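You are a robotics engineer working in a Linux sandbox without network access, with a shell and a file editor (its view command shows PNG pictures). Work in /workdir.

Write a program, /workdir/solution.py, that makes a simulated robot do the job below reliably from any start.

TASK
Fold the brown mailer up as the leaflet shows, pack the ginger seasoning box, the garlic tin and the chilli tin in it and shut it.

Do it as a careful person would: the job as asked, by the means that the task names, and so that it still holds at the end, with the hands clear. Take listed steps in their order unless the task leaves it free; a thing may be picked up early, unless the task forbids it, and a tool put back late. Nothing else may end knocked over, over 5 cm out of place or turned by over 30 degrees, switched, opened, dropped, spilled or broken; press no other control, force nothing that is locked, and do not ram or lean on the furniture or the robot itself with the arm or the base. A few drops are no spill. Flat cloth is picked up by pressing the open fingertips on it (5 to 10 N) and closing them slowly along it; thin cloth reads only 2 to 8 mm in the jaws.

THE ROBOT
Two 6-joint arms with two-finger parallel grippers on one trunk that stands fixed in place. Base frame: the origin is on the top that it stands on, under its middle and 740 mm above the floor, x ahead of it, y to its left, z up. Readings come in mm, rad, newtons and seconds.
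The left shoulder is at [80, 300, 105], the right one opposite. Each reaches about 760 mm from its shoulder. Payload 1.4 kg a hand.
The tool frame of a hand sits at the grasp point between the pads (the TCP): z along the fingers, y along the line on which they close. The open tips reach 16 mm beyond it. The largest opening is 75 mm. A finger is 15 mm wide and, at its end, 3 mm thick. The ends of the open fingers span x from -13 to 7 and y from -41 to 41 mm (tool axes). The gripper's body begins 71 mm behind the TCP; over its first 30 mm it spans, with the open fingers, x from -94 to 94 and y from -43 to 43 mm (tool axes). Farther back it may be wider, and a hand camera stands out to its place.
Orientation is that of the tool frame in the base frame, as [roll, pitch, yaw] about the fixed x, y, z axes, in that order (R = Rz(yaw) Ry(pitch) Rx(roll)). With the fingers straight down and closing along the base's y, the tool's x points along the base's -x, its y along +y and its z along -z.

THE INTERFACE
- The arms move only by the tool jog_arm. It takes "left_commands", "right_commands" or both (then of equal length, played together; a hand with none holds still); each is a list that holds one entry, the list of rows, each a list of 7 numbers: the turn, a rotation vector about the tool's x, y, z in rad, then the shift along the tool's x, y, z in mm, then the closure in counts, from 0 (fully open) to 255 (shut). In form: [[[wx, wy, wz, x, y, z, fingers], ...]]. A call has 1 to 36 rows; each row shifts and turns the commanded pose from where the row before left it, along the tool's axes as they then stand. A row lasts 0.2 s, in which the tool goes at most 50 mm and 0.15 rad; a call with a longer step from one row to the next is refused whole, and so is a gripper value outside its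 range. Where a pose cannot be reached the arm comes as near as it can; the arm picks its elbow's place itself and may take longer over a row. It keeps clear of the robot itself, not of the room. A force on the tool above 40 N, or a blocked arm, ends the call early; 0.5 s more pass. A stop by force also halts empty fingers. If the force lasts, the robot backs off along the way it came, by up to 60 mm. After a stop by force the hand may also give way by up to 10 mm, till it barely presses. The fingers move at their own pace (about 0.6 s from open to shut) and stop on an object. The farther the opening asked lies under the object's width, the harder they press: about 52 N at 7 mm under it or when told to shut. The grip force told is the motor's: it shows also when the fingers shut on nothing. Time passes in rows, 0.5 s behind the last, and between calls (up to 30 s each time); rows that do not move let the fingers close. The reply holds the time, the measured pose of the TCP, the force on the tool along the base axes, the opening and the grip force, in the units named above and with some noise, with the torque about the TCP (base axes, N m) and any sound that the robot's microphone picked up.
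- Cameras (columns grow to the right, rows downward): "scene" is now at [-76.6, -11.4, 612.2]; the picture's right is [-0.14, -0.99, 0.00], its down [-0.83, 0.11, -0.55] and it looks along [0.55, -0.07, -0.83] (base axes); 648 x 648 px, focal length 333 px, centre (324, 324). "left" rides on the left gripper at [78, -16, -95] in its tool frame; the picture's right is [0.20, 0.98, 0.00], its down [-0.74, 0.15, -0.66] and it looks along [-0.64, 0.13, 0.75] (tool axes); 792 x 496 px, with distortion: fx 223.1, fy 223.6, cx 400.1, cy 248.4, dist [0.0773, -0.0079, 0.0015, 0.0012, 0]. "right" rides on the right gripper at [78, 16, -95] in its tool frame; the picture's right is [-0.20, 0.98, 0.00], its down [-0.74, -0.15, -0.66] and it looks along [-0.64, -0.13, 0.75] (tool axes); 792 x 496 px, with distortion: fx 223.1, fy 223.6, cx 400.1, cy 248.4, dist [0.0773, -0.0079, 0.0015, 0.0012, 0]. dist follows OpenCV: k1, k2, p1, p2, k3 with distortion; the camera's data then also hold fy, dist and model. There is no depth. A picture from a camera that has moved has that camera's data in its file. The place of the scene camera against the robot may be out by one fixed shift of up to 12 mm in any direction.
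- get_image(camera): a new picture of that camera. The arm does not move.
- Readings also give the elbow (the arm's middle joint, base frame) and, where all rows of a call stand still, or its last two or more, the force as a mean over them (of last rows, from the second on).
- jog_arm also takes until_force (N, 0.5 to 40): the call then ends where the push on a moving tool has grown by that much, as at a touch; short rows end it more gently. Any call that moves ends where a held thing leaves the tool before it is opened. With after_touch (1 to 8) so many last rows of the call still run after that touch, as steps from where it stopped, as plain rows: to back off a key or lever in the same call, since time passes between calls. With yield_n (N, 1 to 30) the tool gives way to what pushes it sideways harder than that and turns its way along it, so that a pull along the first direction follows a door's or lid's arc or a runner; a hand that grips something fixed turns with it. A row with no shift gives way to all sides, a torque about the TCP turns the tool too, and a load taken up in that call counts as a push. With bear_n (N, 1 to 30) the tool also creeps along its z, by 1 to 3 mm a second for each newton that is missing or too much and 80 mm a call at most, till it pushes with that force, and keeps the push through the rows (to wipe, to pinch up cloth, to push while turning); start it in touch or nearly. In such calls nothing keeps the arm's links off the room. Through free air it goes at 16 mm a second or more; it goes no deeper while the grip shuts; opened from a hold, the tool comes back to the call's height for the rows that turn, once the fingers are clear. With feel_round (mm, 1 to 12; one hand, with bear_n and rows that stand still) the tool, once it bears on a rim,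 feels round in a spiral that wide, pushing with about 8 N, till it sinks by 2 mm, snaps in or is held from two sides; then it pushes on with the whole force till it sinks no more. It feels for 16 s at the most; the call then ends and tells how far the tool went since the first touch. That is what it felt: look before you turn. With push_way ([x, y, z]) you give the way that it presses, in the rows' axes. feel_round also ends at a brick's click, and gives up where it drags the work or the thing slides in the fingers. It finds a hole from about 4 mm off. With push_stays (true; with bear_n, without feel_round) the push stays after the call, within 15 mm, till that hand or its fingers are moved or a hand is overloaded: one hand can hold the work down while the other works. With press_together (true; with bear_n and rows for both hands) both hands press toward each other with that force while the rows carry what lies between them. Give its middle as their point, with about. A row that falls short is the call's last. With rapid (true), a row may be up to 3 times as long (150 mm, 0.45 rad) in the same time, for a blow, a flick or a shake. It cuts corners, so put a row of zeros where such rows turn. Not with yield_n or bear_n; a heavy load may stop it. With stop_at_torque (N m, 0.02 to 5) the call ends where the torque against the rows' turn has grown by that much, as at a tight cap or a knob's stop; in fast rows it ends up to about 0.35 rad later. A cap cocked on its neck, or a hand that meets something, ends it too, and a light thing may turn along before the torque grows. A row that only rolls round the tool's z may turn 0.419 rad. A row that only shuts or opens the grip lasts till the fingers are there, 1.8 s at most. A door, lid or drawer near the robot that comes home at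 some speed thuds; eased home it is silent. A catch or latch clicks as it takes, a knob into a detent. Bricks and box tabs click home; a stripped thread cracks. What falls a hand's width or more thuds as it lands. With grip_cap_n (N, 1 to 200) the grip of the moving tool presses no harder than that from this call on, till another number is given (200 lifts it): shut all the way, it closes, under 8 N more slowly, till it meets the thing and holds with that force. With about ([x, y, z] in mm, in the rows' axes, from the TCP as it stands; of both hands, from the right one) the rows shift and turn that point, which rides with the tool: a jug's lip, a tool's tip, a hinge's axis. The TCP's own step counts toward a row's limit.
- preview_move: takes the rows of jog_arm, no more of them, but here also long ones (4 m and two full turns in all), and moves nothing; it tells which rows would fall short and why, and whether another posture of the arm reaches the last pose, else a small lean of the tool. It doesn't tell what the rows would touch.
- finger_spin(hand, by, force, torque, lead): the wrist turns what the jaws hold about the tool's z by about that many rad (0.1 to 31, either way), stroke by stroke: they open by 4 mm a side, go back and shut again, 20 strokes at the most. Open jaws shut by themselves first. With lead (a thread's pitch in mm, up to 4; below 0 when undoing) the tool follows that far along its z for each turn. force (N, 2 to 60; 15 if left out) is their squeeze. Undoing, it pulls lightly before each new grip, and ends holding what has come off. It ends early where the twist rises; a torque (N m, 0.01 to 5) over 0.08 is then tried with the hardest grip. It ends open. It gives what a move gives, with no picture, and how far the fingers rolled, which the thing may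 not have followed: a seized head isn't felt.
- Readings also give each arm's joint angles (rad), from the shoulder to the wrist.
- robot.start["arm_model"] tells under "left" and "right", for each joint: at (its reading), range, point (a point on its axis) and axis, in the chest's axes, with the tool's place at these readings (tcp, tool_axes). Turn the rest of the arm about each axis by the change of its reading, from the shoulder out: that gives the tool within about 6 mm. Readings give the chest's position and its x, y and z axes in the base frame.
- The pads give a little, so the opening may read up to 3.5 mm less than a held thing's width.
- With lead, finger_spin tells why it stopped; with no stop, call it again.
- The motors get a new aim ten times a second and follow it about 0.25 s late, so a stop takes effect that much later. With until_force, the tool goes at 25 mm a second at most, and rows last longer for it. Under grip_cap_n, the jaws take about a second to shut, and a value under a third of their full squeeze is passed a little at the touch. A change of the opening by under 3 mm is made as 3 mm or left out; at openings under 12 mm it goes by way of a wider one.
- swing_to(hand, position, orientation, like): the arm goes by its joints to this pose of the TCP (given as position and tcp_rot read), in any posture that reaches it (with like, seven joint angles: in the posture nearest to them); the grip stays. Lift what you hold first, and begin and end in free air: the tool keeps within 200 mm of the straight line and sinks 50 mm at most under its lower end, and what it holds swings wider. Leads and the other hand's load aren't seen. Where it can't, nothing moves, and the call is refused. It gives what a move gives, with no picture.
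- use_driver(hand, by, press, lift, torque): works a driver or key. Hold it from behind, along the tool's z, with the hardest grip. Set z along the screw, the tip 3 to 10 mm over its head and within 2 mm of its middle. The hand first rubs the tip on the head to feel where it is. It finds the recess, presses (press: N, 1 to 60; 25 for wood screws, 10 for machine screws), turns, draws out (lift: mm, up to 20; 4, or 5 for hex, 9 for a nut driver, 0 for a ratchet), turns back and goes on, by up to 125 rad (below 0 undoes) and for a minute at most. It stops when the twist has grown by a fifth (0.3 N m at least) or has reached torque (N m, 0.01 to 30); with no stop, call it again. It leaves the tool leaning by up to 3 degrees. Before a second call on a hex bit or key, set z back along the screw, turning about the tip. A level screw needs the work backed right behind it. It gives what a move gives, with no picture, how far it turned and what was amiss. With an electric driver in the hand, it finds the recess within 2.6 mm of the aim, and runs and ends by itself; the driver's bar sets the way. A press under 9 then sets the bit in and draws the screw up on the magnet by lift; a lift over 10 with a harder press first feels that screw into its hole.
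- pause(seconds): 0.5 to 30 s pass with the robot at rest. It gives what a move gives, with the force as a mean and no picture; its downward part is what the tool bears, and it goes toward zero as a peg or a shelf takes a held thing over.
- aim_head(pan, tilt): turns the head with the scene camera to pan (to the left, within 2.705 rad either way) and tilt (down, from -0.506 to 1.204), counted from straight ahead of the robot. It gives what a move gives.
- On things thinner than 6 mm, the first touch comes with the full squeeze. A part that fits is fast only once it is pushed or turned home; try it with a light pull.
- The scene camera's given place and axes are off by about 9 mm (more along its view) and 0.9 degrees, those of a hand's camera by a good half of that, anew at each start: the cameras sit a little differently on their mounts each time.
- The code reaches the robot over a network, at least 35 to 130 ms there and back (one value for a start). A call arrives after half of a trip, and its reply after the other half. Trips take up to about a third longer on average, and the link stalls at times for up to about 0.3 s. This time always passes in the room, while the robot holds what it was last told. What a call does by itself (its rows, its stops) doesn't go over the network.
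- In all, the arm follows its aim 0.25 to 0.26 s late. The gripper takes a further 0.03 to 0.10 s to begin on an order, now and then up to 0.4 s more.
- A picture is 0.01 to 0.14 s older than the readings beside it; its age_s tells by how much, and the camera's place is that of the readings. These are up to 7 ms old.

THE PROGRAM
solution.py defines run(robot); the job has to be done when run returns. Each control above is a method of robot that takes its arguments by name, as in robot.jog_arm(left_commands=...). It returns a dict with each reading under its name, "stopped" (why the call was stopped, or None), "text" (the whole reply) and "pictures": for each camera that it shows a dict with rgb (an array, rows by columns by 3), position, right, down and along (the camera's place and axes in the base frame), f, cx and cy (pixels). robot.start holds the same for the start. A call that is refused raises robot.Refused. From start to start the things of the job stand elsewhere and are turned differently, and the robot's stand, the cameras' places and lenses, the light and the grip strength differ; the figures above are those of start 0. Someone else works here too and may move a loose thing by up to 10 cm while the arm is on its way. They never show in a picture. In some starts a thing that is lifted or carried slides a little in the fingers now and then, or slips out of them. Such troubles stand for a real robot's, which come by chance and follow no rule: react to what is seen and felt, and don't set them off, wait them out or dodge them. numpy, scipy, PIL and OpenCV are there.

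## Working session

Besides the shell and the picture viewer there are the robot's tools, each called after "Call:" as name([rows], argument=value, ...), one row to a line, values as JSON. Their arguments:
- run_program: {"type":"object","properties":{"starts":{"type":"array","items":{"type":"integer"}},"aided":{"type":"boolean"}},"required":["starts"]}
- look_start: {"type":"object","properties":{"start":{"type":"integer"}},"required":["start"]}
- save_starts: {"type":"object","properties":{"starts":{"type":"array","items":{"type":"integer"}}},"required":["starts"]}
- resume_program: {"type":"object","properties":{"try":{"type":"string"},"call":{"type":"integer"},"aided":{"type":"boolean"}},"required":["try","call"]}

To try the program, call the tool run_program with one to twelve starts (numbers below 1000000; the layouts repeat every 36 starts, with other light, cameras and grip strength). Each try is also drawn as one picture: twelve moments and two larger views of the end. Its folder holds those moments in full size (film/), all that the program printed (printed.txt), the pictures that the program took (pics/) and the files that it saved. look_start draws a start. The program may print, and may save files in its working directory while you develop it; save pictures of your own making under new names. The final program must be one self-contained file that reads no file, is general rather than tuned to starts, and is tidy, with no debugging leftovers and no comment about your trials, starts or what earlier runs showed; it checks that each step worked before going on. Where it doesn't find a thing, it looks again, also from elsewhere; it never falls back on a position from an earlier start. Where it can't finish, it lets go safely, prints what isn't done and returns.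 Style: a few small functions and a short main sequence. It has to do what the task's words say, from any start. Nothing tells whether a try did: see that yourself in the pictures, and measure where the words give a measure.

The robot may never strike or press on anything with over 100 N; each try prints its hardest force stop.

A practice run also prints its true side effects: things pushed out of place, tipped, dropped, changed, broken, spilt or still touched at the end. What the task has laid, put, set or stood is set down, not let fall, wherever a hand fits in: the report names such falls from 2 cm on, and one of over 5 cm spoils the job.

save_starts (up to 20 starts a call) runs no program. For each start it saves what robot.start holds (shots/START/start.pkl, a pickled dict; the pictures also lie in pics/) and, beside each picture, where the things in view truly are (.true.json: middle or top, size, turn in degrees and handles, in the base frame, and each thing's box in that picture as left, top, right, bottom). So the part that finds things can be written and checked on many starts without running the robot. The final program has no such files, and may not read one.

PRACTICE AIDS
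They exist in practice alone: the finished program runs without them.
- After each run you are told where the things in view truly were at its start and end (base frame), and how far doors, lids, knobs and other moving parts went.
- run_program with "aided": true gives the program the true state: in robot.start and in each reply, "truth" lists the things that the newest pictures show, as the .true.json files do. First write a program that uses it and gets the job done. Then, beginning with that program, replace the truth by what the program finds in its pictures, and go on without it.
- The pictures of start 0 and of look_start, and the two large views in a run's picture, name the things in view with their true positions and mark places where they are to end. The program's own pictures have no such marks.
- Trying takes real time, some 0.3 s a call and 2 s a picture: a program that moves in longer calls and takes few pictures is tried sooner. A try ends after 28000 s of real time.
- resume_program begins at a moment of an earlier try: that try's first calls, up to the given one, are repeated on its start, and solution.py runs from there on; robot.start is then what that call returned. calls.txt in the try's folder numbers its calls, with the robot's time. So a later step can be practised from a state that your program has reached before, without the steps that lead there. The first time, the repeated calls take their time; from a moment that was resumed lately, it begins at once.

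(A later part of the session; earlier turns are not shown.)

```bash
cd /workdir; ls; wc -l src/*.py spy.py tools/*
```

```text
__pycache__
cal
core.py
dev.py
lib.py
lib0.py
out
pics
runs
shots
sim
solution.py
spy.py
src
start0
tools
   63 src/a_geometry.py
  137 src/b_arm.py
  143 src/c_box.py
  219 src/d_view.py
  211 src/e_rig.py
  414 src/f_skills.py
    2 src/z_dev.py
  110 spy.py
    2 tools/build.py
   21 tools/cam.py
    9 tools/crop.py
   45 tools/dry.py
    2 tools/l2.sh
    3 tools/lg.sh
   17 tools/m1.py
   16 tools/mont.py
   19 tools/side.py
   14 tools/top.py
   12 tools/tv.py
    8 tools/txt.py
   30 tools/v.py
 1497 total
```

```bash
cd /workdir; cat src/a_geometry.py src/b_arm.py src/c_box.py
```

```text
"""Folds a roll-end mailer from its flat blank, packs three goods in it and shuts it."""
import re

import cv2
import numpy as np
from scipy.ndimage import map_coordinates
from scipy.spatial import cKDTree
from scipy.spatial.transform import Rotation

# ---------------------------------------------------------------- geometry

X, Y, Z = np.eye(3)
HANDS = ('left', 'right')
SIDE = {'left': 1, 'right': -1}
OTHER = {'left': 'right', 'right': 'left'}


class Failed(Exception):
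    """A step did not work and the job cannot go on."""


def vec(*a):
    return np.array(a, float)


def unit(v):
    return v / (np.linalg.norm(v, axis=-1, keepdims=True) + 1e-12)


def rot(v):
    return cv2.Rodrigues(np.asarray(v, float))[0]


def turn(axis, degrees):
    return rot(axis * np.radians(degrees))


def log(R):
    return Rotation.from_matrix(R).as_rotvec()


def heading(degrees):
    return turn(Z, degrees)[:, 0]


def frame(z, x):
    """Tool axes with the fingers along z and the camera side toward x."""
    z = unit(z)
    y = unit(np.cross(z, x))
    return np.column_stack([np.cross(y, z), y, z])


def solve(residuals, x, scales, robust=slice(None)):
    """Gauss-Newton steps; residuals beyond the scale of a step count for little."""
    for scale in scales:
        r = residuals(x)
        J = np.stack([(residuals(x + d * 1e-3) - r) / 1e-3 for d in np.eye(len(x))], 1)
        w = np.ones(len(r))
        w[robust] = 1 / (1 + (r[robust] / scale) ** 2)
        x = x - np.linalg.solve(J.T @ (J * w[:, None]), J.T @ (w * r))
    return x


# ---------------------------------------------------------------- the arms

Q_LOW = vec(-2.58, -1.535, 0.035, -1.535, 0.035, -2.059)
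Q_HIGH = vec(3.01, 2.059, 3.054, 1.535, 3.106, 2.059)
WRIST = vec(-44, 0, -166.3)
UPPER, FORE, FORE_BEND, LINK = 264.0, np.hypot(245, 60), np.arctan2(60, 245), 74.0
FRICTION = np.radians([0.12, 0.2, 0.15, 0.45, 0.55, 0.55])
STIFFNESS = vec(250, 330, 330, 16, 15, 9) * 1000
SAG = 0.2
# Expected size of an arm's errors: joint zeros (deg), tool place at the start (mm), camera mount (mm, deg).
ARM_ERROR = vec(0.8, 0.8, 0.8, 4, 4, 4, 2.5, 2.5, 2.5, 4, 4, 4, 0.6, 0.6, 0.6)
FINGER_BALLS = np.array([(0, 1, 10, 7), (-5, 5, -8, 13), (-14, 9, -32, 21), (-45, 10, -52, 17), (-72, 10, -58, 14)], float)
BODY_BALLS = np.array([(x, y, -78, 26) for x in (-70, -42, -14) for y in (-24, 24)]
                      + [(78, 16, -96, 20), (40, 12, -110, 10)], float)


def base_of(hand):
    return vec(60, 300 * SIDE[hand], 105)


def ik(hand, p, R):
    """Joint angles for a tool pose, and the least room to a limit (rad; below 0: out of reach)."""
    w = p + R @ WRIST - base_of(hand)
    yaw = np.arctan2(w[1], w[0])
    out, across = vec(np.cos(yaw), np.sin(yaw), 0), vec(-np.sin(yaw), np.cos(yaw), 0)
    z = R[:, 2]
    pitch = np.arctan2(-z[2], z @ out)
    link = out * np.cos(pitch) - Z * np.sin(pitch)
    a, b = (w - LINK * link) @ out - 20, (w - LINK * link)[2]
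    r = np.hypot(a, b)
    bend = np.arccos(np.clip((r * r - UPPER ** 2 - FORE ** 2) / (2 * UPPER * FORE), -1, 1))
    q2 = np.arctan2(a, b) - np.arctan2(FORE * np.sin(bend), UPPER + FORE * np.cos(bend))
    q3 = bend + FORE_BEND
    q4 = (pitch - q2 - q3 + 1.5 * np.pi) % (2 * np.pi) - np.pi
    x0 = np.cross(across, link)
    roll = np.arctan2(R[:, 0] @ np.cross(z, x0), R[:, 0] @ x0)
    s = -SIDE[hand]
    q = vec(s * yaw, q2, q3, q4, np.pi / 2 - s * np.arcsin(np.clip(z @ across, -1, 1)), s * roll)
    return q, min((q - Q_LOW).min(), (Q_HIGH - q).min(), (UPPER + FORE - 8 - r) / 50)


def fk(hand, q):
    """Tool pose for joint angles, and the places of shoulder, elbow and the two wrist joints."""
    s = -SIDE[hand]
    R = rot(Z * s * q[0])
    shoulder = base_of(hand) + R @ X * 20
    R = R @ rot(Y * q[1])
    elbow = shoulder + R @ Z * UPPER
    R = R @ rot(Y * (q[2] - np.pi / 2))
    pitch = elbow + R @ vec(245, 0, 60)
    R = R @ rot(Y * q[3])
    wrist = pitch + R @ X * LINK
    R = R @ rot(-Z * s * (q[4] - np.pi / 2)) @ rot(X * s * q[5]) @ rot(Y * np.pi / 2)
    return wrist - R @ WRIST, R, (shoulder, elbow, pitch, wrist)


class Arm:
    """One arm: its readings, what it was last told, and how its true pose differs from the readings."""

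    def __init__(self, hand, start):
        self.hand = hand
        self.read(start)
        self.first = self.q
        self.set_error(np.zeros(15))
        self.forget_aim()
        self.opening = 75.0 if self.gap > 73 else self.gap
        picture = start['pictures'][hand]
        p, R = self.told
        self.mount = (R.T @ (vec(*picture['position']) - p),
                      np.array([picture[k] for k in ('right', 'down', 'along')]) @ R)

    def read(self, reply):
        self.gap = reply[self.hand + '_finger_gap']
        self.force = vec(*reply[self.hand + '_wrist_force'])
        self.reading = (vec(*reply[self.hand + '_position']),
                        Rotation.from_euler('xyz', reply[self.hand + '_tcp_rot']).as_matrix())
        self.q = ik(self.hand, *self.reading)[0]

    def set_error(self, error):
        self.error = error
        self.zero = np.radians(error[:6])
        self.shift = (fk(self.hand, self.first)[0] - fk(self.hand, self.first + self.zero)[0]
                      + error[6:9] - 2.5 * Z)

    def forget_aim(self):
        self.told, self.aim, self.slack = self.reading, self.q, False
        self.lead, self.trim = np.zeros(6), np.zeros(6)

    def pose(self, q=None):
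        p, R, _ = fk(self.hand, (self.q if q is None else q) + self.zero)
        return p + self.shift, R

    @property
    def goal(self):
        return (*self.pose(self.aim), self.opening)

    def joints(self, p, R):
        q, room = ik(self.hand, p - self.shift, R)
        q = q - self.zero
        return q, min((q - Q_LOW).min(), (Q_HIGH - q).min(), room + 0.1)

    def pressing(self, goal, force, point):
        """What to ask of the soft joints so that the hand stays at a goal while it pushes at a point."""
        p, R, opening = goal
        q, lever = self.joints(p, R)[0], R.T @ (point - p)
        moved = np.array([a + A @ lever for a, A in map(self.pose, q + 1e-4 * np.eye(6))])
        p, R = self.pose(q + (moved - point) @ force * 1e4 / STIFFNESS)
        return p + SAG * force[2] * Z, R, opening

    def camera_in_tool(self):
        return self.mount[0] + self.error[9:12], self.mount[1] @ rot(np.radians(self.error[12:]))

    def camera(self, q=None):
        """Place of the hand camera and its axes (rows: right, down, along)."""
        (p, R), (place, axes) = self.pose(q), self.camera_in_tool()
        return p + R @ place, axes @ R.T

    def row(self, q, opening):
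        """The jog row to the joint angles q, led by the friction of each joint."""
        self.lead = np.clip(self.lead + 4 * (q - self.aim), -FRICTION, FRICTION)
        (p0, R0), (p, R, _) = self.told, fk(self.hand, q + self.lead + self.trim)
        spin, shift = log(R0.T @ R), R0.T @ (p - p0)
        step = np.r_[spin, shift] / max(1, np.linalg.norm(spin) / 0.148, np.linalg.norm(shift) / 49)
        self.told, self.aim, self.opening = (p0 + R0 @ step[3:], R0 @ rot(step[:3])), q, opening
        return [*map(float, step), int(round(np.clip(255 * (1 - opening / 75), 0, 255)))]

    def balls(self, q, opening):
        """Spheres (x, y, z, radius) that hold the arm and its hand."""
        shoulder, elbow, pitch, wrist = fk(self.hand, q)[2]
        p, R = self.pose(q)
        chain = [shoulder * vec(1, 1, 0), shoulder, elbow, pitch, wrist, p + R @ vec(-44, 0, -75)]
        links = [(*(a + (b - a) * s), 44) for a, b in zip(chain, chain[1:]) for s in np.linspace(0, 1, 7)]
        hand = np.vstack([(FINGER_BALLS + vec(0, opening / 2, 0, 0)) * (1, s, 1, 1) for s in (1, -1)]
                         + [BODY_BALLS * (1, -SIDE[self.hand], 1, 1)])
        return np.vstack([links, np.column_stack([p + hand[:, :3] @ R.T, hand[:, 3]])])


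# ---------------------------------------------------------------- the mailer
# Flat coordinates in mm: u toward the front wall, v along it, origin in the middle of the base.

CARD = 3.0


def mirrored(half):
    return half + [(u, -v) for u, v in half[::-1]]


def make_panels():
    """Each panel as (parent, point on its crease, way from the crease to its free edge, outline)."""
    panels = {
        'base': (None, (0, 0), (1, 0), mirrored([(56.5, 98.3), (-56.5, 98.3)])),
        'front': ('base', (56.5, 0), (1, 0),
                  mirrored([(110, 3), (113, 8), (120, 10), (120, 96.3), (56.5, 96.3)])),
        'back': ('base', (-56.5, 0), (-1, 0), mirrored([(-56.5, 96.3), (-119.5, 96.3)])),
        'lid': ('back', (-119.5, 0), (-1, 0), mirrored([(-119.5, 87.4), (-230, 87.4)])),
        'tuck': ('lid', (-230, 0), (-1, 0), mirrored([(-230, 82.7), (-264, 82.7), (-280, 78), (-287, 63)])),
    }
    ear = [(59.6, 95), (118, 95), (116.3, 123), (102, 148.2), (62.5, 148.2), (59.6, 146)]
    wing = [(-122.7, 87.4), (-128.5, 106), (-136, 116), (-152.4, 130.8), (-170, 141.7), (-204.6, 141.7),
            (-224, 87.4)]
    edge = [(51, 230.4), (41.7, 230.4), (39.7, 233.1), (19.9, 233.1), (17.9, 230.4)]
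    for s, name in ((1, '+'), (-1, '-')):
        parts = {
            'front ear': ('front', 95, ear),
            'back ear': ('back', 95, [(-u, v) for u, v in ear]),
            'outer': ('base', 98.3, [(58.1, 98.3), (58.1, 161.3), (-58.1, 161.3), (-58.1, 98.3)]),
            'top': ('outer' + name, 161.3, [(54.2, 161.3), (54.2, 168.2), (-54.2, 168.2), (-54.2, 161.3)]),
            'inner': ('top' + name, 168.2,
                      [(54.2, 168.2)] + edge + [(-u, v) for u, v in edge[::-1]] + [(-54.2, 168.2)]),
            'wing': ('lid', 87.4, wing)}
        for part, (parent, crease, outline) in parts.items():
            panels[part + name] = (parent, (0, s * crease), (0, s), [(u, s * v) for u, v in outline])
    return {name: (parent, vec(*point, CARD / 2), vec(*way, 0), np.array(outline, float))
            for name, (parent, point, way, outline) in panels.items()}


PANELS = make_panels()
NAMES = list(PANELS)
SLOTS = [np.array([(u - 11.8, v - 2.6), (u + 11.8, v - 2.6), (u + 11.8, v + 2.6), (u - 11.8, v + 2.6)])
         for u in (-29.9, 29.9) for v in (-92.4, 92.4)]


def panel_map():
    """The index of the panel at each mm of the flat blank, from (-300, -250) on; -1 where there is none."""
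    labels = np.full((450, 500), -1, np.int32)
    for label, outline in [*enumerate(p[3] for p in PANELS.values()), *((-1, slot) for slot in SLOTS)]:
        cv2.fillPoly(labels, [np.int32((outline[:, ::-1] + (250, 300)) * 16)], label, shift=4)
    return labels


def edge_points():
    """Points along all edges: place, tangent, outward normal, panel, and whether the edge is a crease."""
    rows = []
    for index, outline, hole in [*((i, p[3], 1) for i, p in enumerate(PANELS.values())),
                                 *((0, slot, -1) for slot in SLOTS)]:
        _, point, way, _ = PANELS[NAMES[index]]
        ahead = np.roll(outline, -1, 0)
        sense = hole * np.sign(np.sum(outline[:, 0] * ahead[:, 1] - outline[:, 1] * ahead[:, 0]))
        for a, b in zip(outline, ahead):
            length = np.linalg.norm(b - a)
            t = (b - a) / max(length, 1e-6)
            n = sense * vec(t[1], -t[0])
            count = int(length / (5 if hole > 0 else 3))
            for s in (np.arange(count) + 0.5) / max(count, 1):
                p = a + (b - a) * s
                crease = index > 0 and abs((p - point[:2]) @ way[:2]) < 0.1
                child = hole > 0 and any(parent == NAMES[index] and abs((p - q[:2]) @ w[:2]) < 2
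                                         for parent, q, w, _ in PANELS.values())
                if not child:
                    rows.append([*p, CARD / 2, *t, 0, *n, 0, index, crease])
    rows = np.array(rows)
    return rows[:, :3], rows[:, 3:6], rows[:, 6:9], rows[:, 9].astype(int), rows[:, 10] > 0


LABELS = panel_map()
EDGE_PLACE, EDGE_TANGENT, EDGE_NORMAL, EDGE_PANEL, EDGE_CREASE = edge_points()


class Box:
    """The mailer's state: x, y, heading of its front and the angle of each crease (mm, degrees)."""

    def __init__(self, x, y, front):
        self.state = np.r_[x, y, front, np.zeros(len(NAMES) - 1)]

    def __getitem__(self, name):
        return self.state[2 + NAMES.index(name)]

    def __setitem__(self, name, angle):
        self.state[2 + NAMES.index(name)] = angle

    @property
    def middle(self):
        return vec(*self.state[:2], 0)

    def bent(self, angles):
        """A copy with some creases at other angles."""
        other = Box(0, 0, 0)
        other.state = self.state.copy()
        for name, angle in angles.items():
            other[name] = angle
        return other

    def at(self, u, v, z, panel='base'):
        """Where a point of the flat blank now is; z is 0 on a panel's outer face."""
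        R, t = (part[NAMES.index(panel)] for part in panel_poses(self.state))
        return t + R @ vec(u, v, z)

    def way(self, u, v, z, panel='base'):
        return unit(self.at(u, v, z, panel) - self.at(0, 0, 0, panel))

    def cloud(self):
        """Points all over the card."""
        cells = np.argwhere(LABELS[::16, ::16] >= 0) * 16
        flat = np.vstack([EDGE_PLACE[::2], np.column_stack([cells - (300, 250), np.zeros(len(cells))])])
        Rs, ts = (part[np.r_[EDGE_PANEL[::2], LABELS[tuple(cells.T)]]] for part in panel_poses(self.state))
        return np.einsum('nij,nj->ni', Rs, flat) + ts


def panel_poses(state):
    """Rotation and shift of each panel from flat coordinates into the base frame."""
    Rs, ts = [turn(Z, state[2])], [vec(*state[:2], 0)]
    for (parent, point, way, _), angle in zip(list(PANELS.values())[1:], state[3:]):
        i, R = NAMES.index(parent), turn(vec(way[1], -way[0], 0), angle)
        Rs.append(Rs[i] @ R)
        ts.append(ts[i] + Rs[i] @ (point - R @ point))
    return np.array(Rs), np.array(ts)


def card_along(poses, origin, points, skip):
    """For rays from origin through points, the share of the way at which they first meet card."""
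    Rs, ts = poses
    o = np.einsum('pji,pj->pi', Rs, origin - ts)
    d = np.einsum('pji,nj->npi', Rs, points - origin)
    s = (CARD / 2 - o[:, 2]) / np.where(abs(d[..., 2]) < 1e-9, 1e-9, d[..., 2])
    cell = np.clip(o[:, :2] + d[..., :2] * s[..., None] + (300.5, 250.5), 0, (449, 499)).astype(int)
    index = np.arange(len(Rs))
    hit = (LABELS[cell[..., 0], cell[..., 1]] == index) & (s > 0) & (index != skip[:, None])
    return np.where(hit, s, np.inf).min(1)
```

```bash
cd /workdir; cat src/d_view.py src/z_dev.py
```

```text
# ---------------------------------------------------------------- seeing

FINGER = np.array([(8, -1, 18), (8, 5, 18), (-15, -1, 10), (9, 1, -70), (9, 28, -70), (9, 27, -50),
                   (-70, 1, -55), (-70, 27, -55)], float)
BODY = np.array([(x, y, z) for x in (-90, 8) for y in (-50, 50) for z in (-110, -60)], float)
MAST = np.array([(-z / 4, 0, z, 55 if z < 40 else 30) for z in range(0, 400, 25)], float)


class View:
    """A picture with its camera's pose, and a mask of what the robot itself hides in it."""

    def __init__(self, picture, place, axes, arms=()):
        self.rgb, self.place, self.axes = picture['rgb'], place, axes
        self.f = vec(picture['f'], picture.get('fy', picture['f']))
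        self.centre = vec(picture['cx'], picture['cy'])
        self.lens = picture.get('dist', np.zeros(5))
        smooth = cv2.GaussianBlur(self.rgb.astype(np.float32), (0, 0), 0.7)
        self.light = np.log(smooth.sum(2) + 30)
        brown = smooth[..., 0] - smooth[..., 2]
        self.brown = brown / max(np.percentile(brown, 95), 25)
        self.hidden = np.zeros(self.rgb.shape[:2], np.uint8)
        self.hide(np.vstack([MAST] + [arm.balls(arm.q, arm.gap) * (1, 1, 1, 1.1) for arm in arms]), arms)

    def project(self, points, place=None, axes=None):
        local = (points - (self.place if place is None else place)) @ (self.axes if axes is None else axes).T
        x, y = (local[..., i] / np.maximum(local[..., 2], 1e-3) for i in (0, 1))
        k1, k2, p1, p2, _ = self.lens
        r2 = np.minimum(x * x + y * y, 5.0)
        k = 1 + k1 * r2 + k2 * r2 * r2
        return np.stack([x * k + 2 * p1 * x * y + p2 * (r2 + 2 * x * x),
                         y * k + p1 * (r2 + 2 * y * y) + 2 * p2 * x * y], -1).clip(-9, 9) * self.f + self.centre

    def hide(self, balls, arms):
        shapes = [vec(*middle) + radius * unit(np.array([(x, y, z) for x in (-1, 0, 1) for y in (-1, 0, 1)
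                                                   for z in (-1, 0, 1)], float))
                  for *middle, radius in balls if np.linalg.norm(self.place - middle) > 150]
        for arm in arms:
            p, R = arm.pose()
            shapes += [p + part @ R.T for part in
                       (BODY, *((FINGER + Y * arm.gap / 2) * (1, s, 1) for s in (1, -1)))]
        for corners in shapes:
            if ((corners - self.place) @ self.axes[2]).min() > 5:
                cv2.fillConvexPoly(self.hidden, cv2.convexHull(np.int32(self.project(corners))), 1)
        self.hidden = cv2.dilate(self.hidden, np.ones((7, 7)))

    def shows(self, points, pixels):
        inside = ((pixels > 3) & (pixels < vec(*self.hidden.shape[::-1]) - 4)).all(-1)
        return (inside & ((points - self.place) @ self.axes[2] > 20)
                & (self.sample(self.hidden, pixels, 0) == 0))

    @staticmethod
    def sample(image, pixels, order=1):
        return map_coordinates(image, [pixels[..., 1], pixels[..., 0]], order=order, mode='nearest')


def outline(view, state, chosen=slice(None)):
    """The box's visible edges in a view: panel, flat place, pixel, outward normal, and card behind or not."""
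    poses = Rs, ts = panel_poses(state)
    panel, crease = EDGE_PANEL[chosen], EDGE_CREASE[chosen]
    R = Rs[panel]
    place, tangent, normal = (np.einsum('nij,nj->ni', R, a[chosen])
                              for a in (EDGE_PLACE, EDGE_TANGENT, EDGE_NORMAL))
    place += ts[panel]
    sight = unit(view.place - place)
    facing, side = (sight * R[:, :, 2]).sum(1), (sight * normal).sum(1)
    flat = EDGE_PLACE[chosen] - Z * (CARD / 2 * np.sign(facing * side))[:, None]
    edge = np.einsum('nij,nj->ni', R, flat) + ts[panel]
    across = unit(np.cross(tangent, sight))
    across *= np.sign((across * normal).sum(1, keepdims=True) + 1e-9)
    pixel = view.project(edge)
    along = unit(view.project(edge + 0.5 * tangent) - pixel)[:, ::-1] * (1, -1)
    along *= np.sign(((view.project(edge + 0.5 * across) - pixel) * along).sum(1, keepdims=True) + 1e-9)
    distance = np.linalg.norm(view.place - place, axis=1)
    beyond = card_along(poses, view.place, edge + 2.5 * across, panel)
    seen = (view.shows(edge, pixel) & ((card_along(poses, view.place, edge - across, panel) - 1) * distance > -4)
            & (abs(beyond - 1) * distance > 6) & (abs((tangent * sight).sum(1)) < 0.95)
            & (~crease | (state[2 + panel] > 30)))
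    return panel[seen], flat[seen], pixel[seen], along[seen], np.isfinite(beyond)[seen]


def edge_strength(view, pixel, normal, on_card, reach):
    """How much the picture looks like an edge of the card at each step along the normals."""
    steps = np.arange(-reach - 1, reach + 1.01, 0.5)
    at = pixel[:, None] + steps[:, None] * normal[:, None]
    brown, light = view.sample(view.brown, at), view.sample(view.light, at)
    strength = np.where(on_card[:, None], 2 * abs(light[:, :-4] - light[:, 4:]), brown[:, :-4] - brown[:, 4:])
    return steps[2:-2], strength * (view.sample(view.hidden, at[:, 2:-2], 0) == 0)


def match_edges(view, state, reach):
    """Visible edge points with the pixel at which the picture shows them, and how many were looked for."""
    panel, flat, pixel, normal, on_card = outline(view, state)
    steps, strength = edge_strength(view, pixel, normal, on_card, reach)
    best = np.clip((strength * np.exp(-0.8 * (steps / reach) ** 2)).argmax(1), 1, len(steps) - 2)
    a, b, c = (strength[np.arange(len(best)), best + k] for k in (-1, 0, 1))
    offset = steps[best] + 0.5 * np.clip(0.5 * (a - c) / (a - 2 * b + c - 1e-6), -1, 1)
    found = b > 0.12
    return panel[found], flat[found], (pixel + offset[:, None] * normal)[found], normal[found], len(found)


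def fit(views, state, spread, camera_spreads, reaches):
    """Fits the box's state and each camera's pose to the edges in the views.

    The spreads tell how far each may be off. Gives the state and the share of edge points that match."""
    free = np.flatnonzero(spread)
    poses = [(view.place, view.axes) for view in views]
    scale = np.r_[spread[free], np.repeat(camera_spreads, 3)]
    x, start = np.zeros(len(scale)), state.copy()

    def unpack(x):
        now = start.copy()
        now[free] += x[:len(free)]
        return now, [(place + d[:3], axes @ rot(np.radians(d[3:])))
                     for (place, axes), d in zip(poses, x[len(free):].reshape(-1, 6))]

    def residuals(x):
        now, cameras = unpack(x)
        Rs, ts = panel_poses(now)
        return np.concatenate([x / scale] + [
            0.5 * ((view.project(np.einsum('nij,nj->ni', Rs[panel], flat) + ts[panel], *camera) - pixel)
                   * normal).sum(1)
            for view, camera, (panel, flat, pixel, normal, _) in zip(views, cameras, matches)])

    for reach in reaches:
        matches = [match_edges(view, state, reach) for view in views]
        x = solve(residuals, x, (reach / 4, max(reach / 12, 0.3)), slice(len(x), None))
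        state, cameras = unpack(x)
        for view, camera in zip(views, cameras):
            view.place, view.axes = camera
    good = np.sum(abs(residuals(x)[len(x):]) < 0.6)
    return state, good / max(sum(m[4] for m in matches), 1), good


def search_place(view, state, shift, swivel):
    """Slides and turns the box's silhouette to where it best parts brown from what is not brown."""
    panel, flat, _, normal, on_card = outline(view, state)
    (Rs, ts), middle, across = panel_poses(state), vec(*state[:2], 0), (1.5 + shift / 50) * normal[~on_card]
    points = (np.einsum('nij,nj->ni', Rs[panel], flat) + ts[panel] - middle)[~on_card]
    steps = np.linspace(-shift, shift, 2 * int(1.5 * shift ** 0.5) + 1)
    offsets, found = np.array([(x, y, 0) for x in steps for y in steps]), []
    for angle in np.linspace(-swivel, swivel, 11):
        at = view.project(points @ turn(Z, angle).T + middle + offsets[:, None])
        step = (view.sample(view.brown, at - across) - view.sample(view.brown, at + across)).clip(-0.3, 0.5)
        score = (step * (view.sample(view.hidden, at, 0) == 0)).sum(1)
        found.append((score.max(), *offsets[score.argmax(), :2], angle))
    return state + np.r_[max(found)[1:], np.zeros(16)]


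def edge_score(views, state):
    """How well the box's edges, in a state, lie on edges in the views."""
    strengths = [edge_strength(view, *outline(view, state)[2:], 1)[1].max(1) for view in views]
    return (np.concatenate(strengths).clip(0, 0.35) - 0.17).sum()


def measure(views, box, doubts, shift=25):
    """The box's state in the views (the scene first), and the share of its edges that are found.

    The doubts give the range of angles in which a crease is sought afresh; all others are taken as near."""
    spread = np.r_[15, 15, 5, np.full(16, 2.5)]
    spread[[2 + NAMES.index(name) for name in doubts]] = 10
    cameras = [(0.3, 0.05)] + [(1, 0.25)] * (len(views) - 1)
    box = box.bent({})
    for reaches in ((6, 4), (3, 2.5)):
        if reaches[0] > 3:
            box.state = search_place(views[0], box.state, shift, 5 + shift / 4)
        for name, (low, high) in doubts.items():
            angles, expected = np.arange(low, high + 1, 3), box[name]
            box[name] = max(angles, key=lambda a: edge_score(views, box.bent({name: a}).state) - abs(a - expected) / 300)
        box.state, share, _ = fit(views, box.state, spread, cameras, reaches)
    return box.state, share


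def table_map(view, height, step=5.0):
    """The picture laid on a level plane: the points, their colours and whether each is in sight."""
    x, y = np.meshgrid(np.arange(-200, 620, step), np.arange(-700, 760, step), indexing='ij')
    points = np.dstack([x, y, 0 * x + height])
    pixels = view.project(points)
    colours = cv2.remap(view.rgb, *np.float32(pixels).transpose(2, 0, 1), cv2.INTER_LINEAR)
    return points, np.float32(colours), view.shows(points, pixels)


def warmth(colours):
    return (colours[..., 0] - colours[..., 2]) / (colours.sum(-1) + 20)


def best_placing(evidence, points, shape, headings):
    """Lays a shape (a square mask about its origin) over a map: best score, place and heading."""
    found, middle = [], (len(shape) - 1) / 2
    for degrees in headings:
        turned = cv2.warpAffine(shape, cv2.getRotationMatrix2D((middle, middle), degrees, 1), shape.shape)
        ring = cv2.dilate(turned, np.ones((9, 9))) - turned
        kernel = turned / turned.sum() - ring / ring.sum()
        score = cv2.filter2D(evidence, -1, kernel, borderType=cv2.BORDER_CONSTANT)
        found.append((score.max(), *points.reshape(-1, 3)[score.argmax(), :2], degrees))
    return max(found)


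def find_blank(view):
    """The flat blank in a picture of the scene camera, or None."""
    points, colours, seen = table_map(view, CARD)
    warm = warmth(colours)
    warm -= np.median(warm[seen & (abs(points[..., 0] - 150) < 150)].clip(max=np.percentile(warm[seen], 40)))
    shape = np.float32(np.pad(LABELS >= 0, ((25, 176), (75, 76)))[::5, ::5])
    evidence = np.float32((np.clip(warm / 0.15, 0, 1) - 0.5) * seen)
    _, *placing = best_placing(evidence, points, shape, range(-180, 180, 4))
    box = Box(*placing)
    box.state, share, _ = fit([view], box.state, np.r_[60, 60, 20, np.zeros(16)], (9, 0.9), (10, 6, 4, 3))
    return box if share > 0.6 else None


def find_table_edge(view):
    """The x of the table's front edge, where its grey gives way to the warmer floor."""
    points, colours, seen = table_map(view, 0, 2.0)
    warm = np.where(seen & (abs(points[..., 1] + 30) < 420), warmth(colours), np.nan)
    rows = np.flatnonzero(abs(points[:, 0, 0] - 400) < 130)
    steps = [np.nanmedian(warm[i + 1:i + 6].mean(0) - warm[i - 5:i].mean(0)) for i in rows]
    return points[rows[np.nanargmax(steps)], 0, 0]



def I(v): return '('+','.join(str(int(round(x))) for x in v)+')'
```

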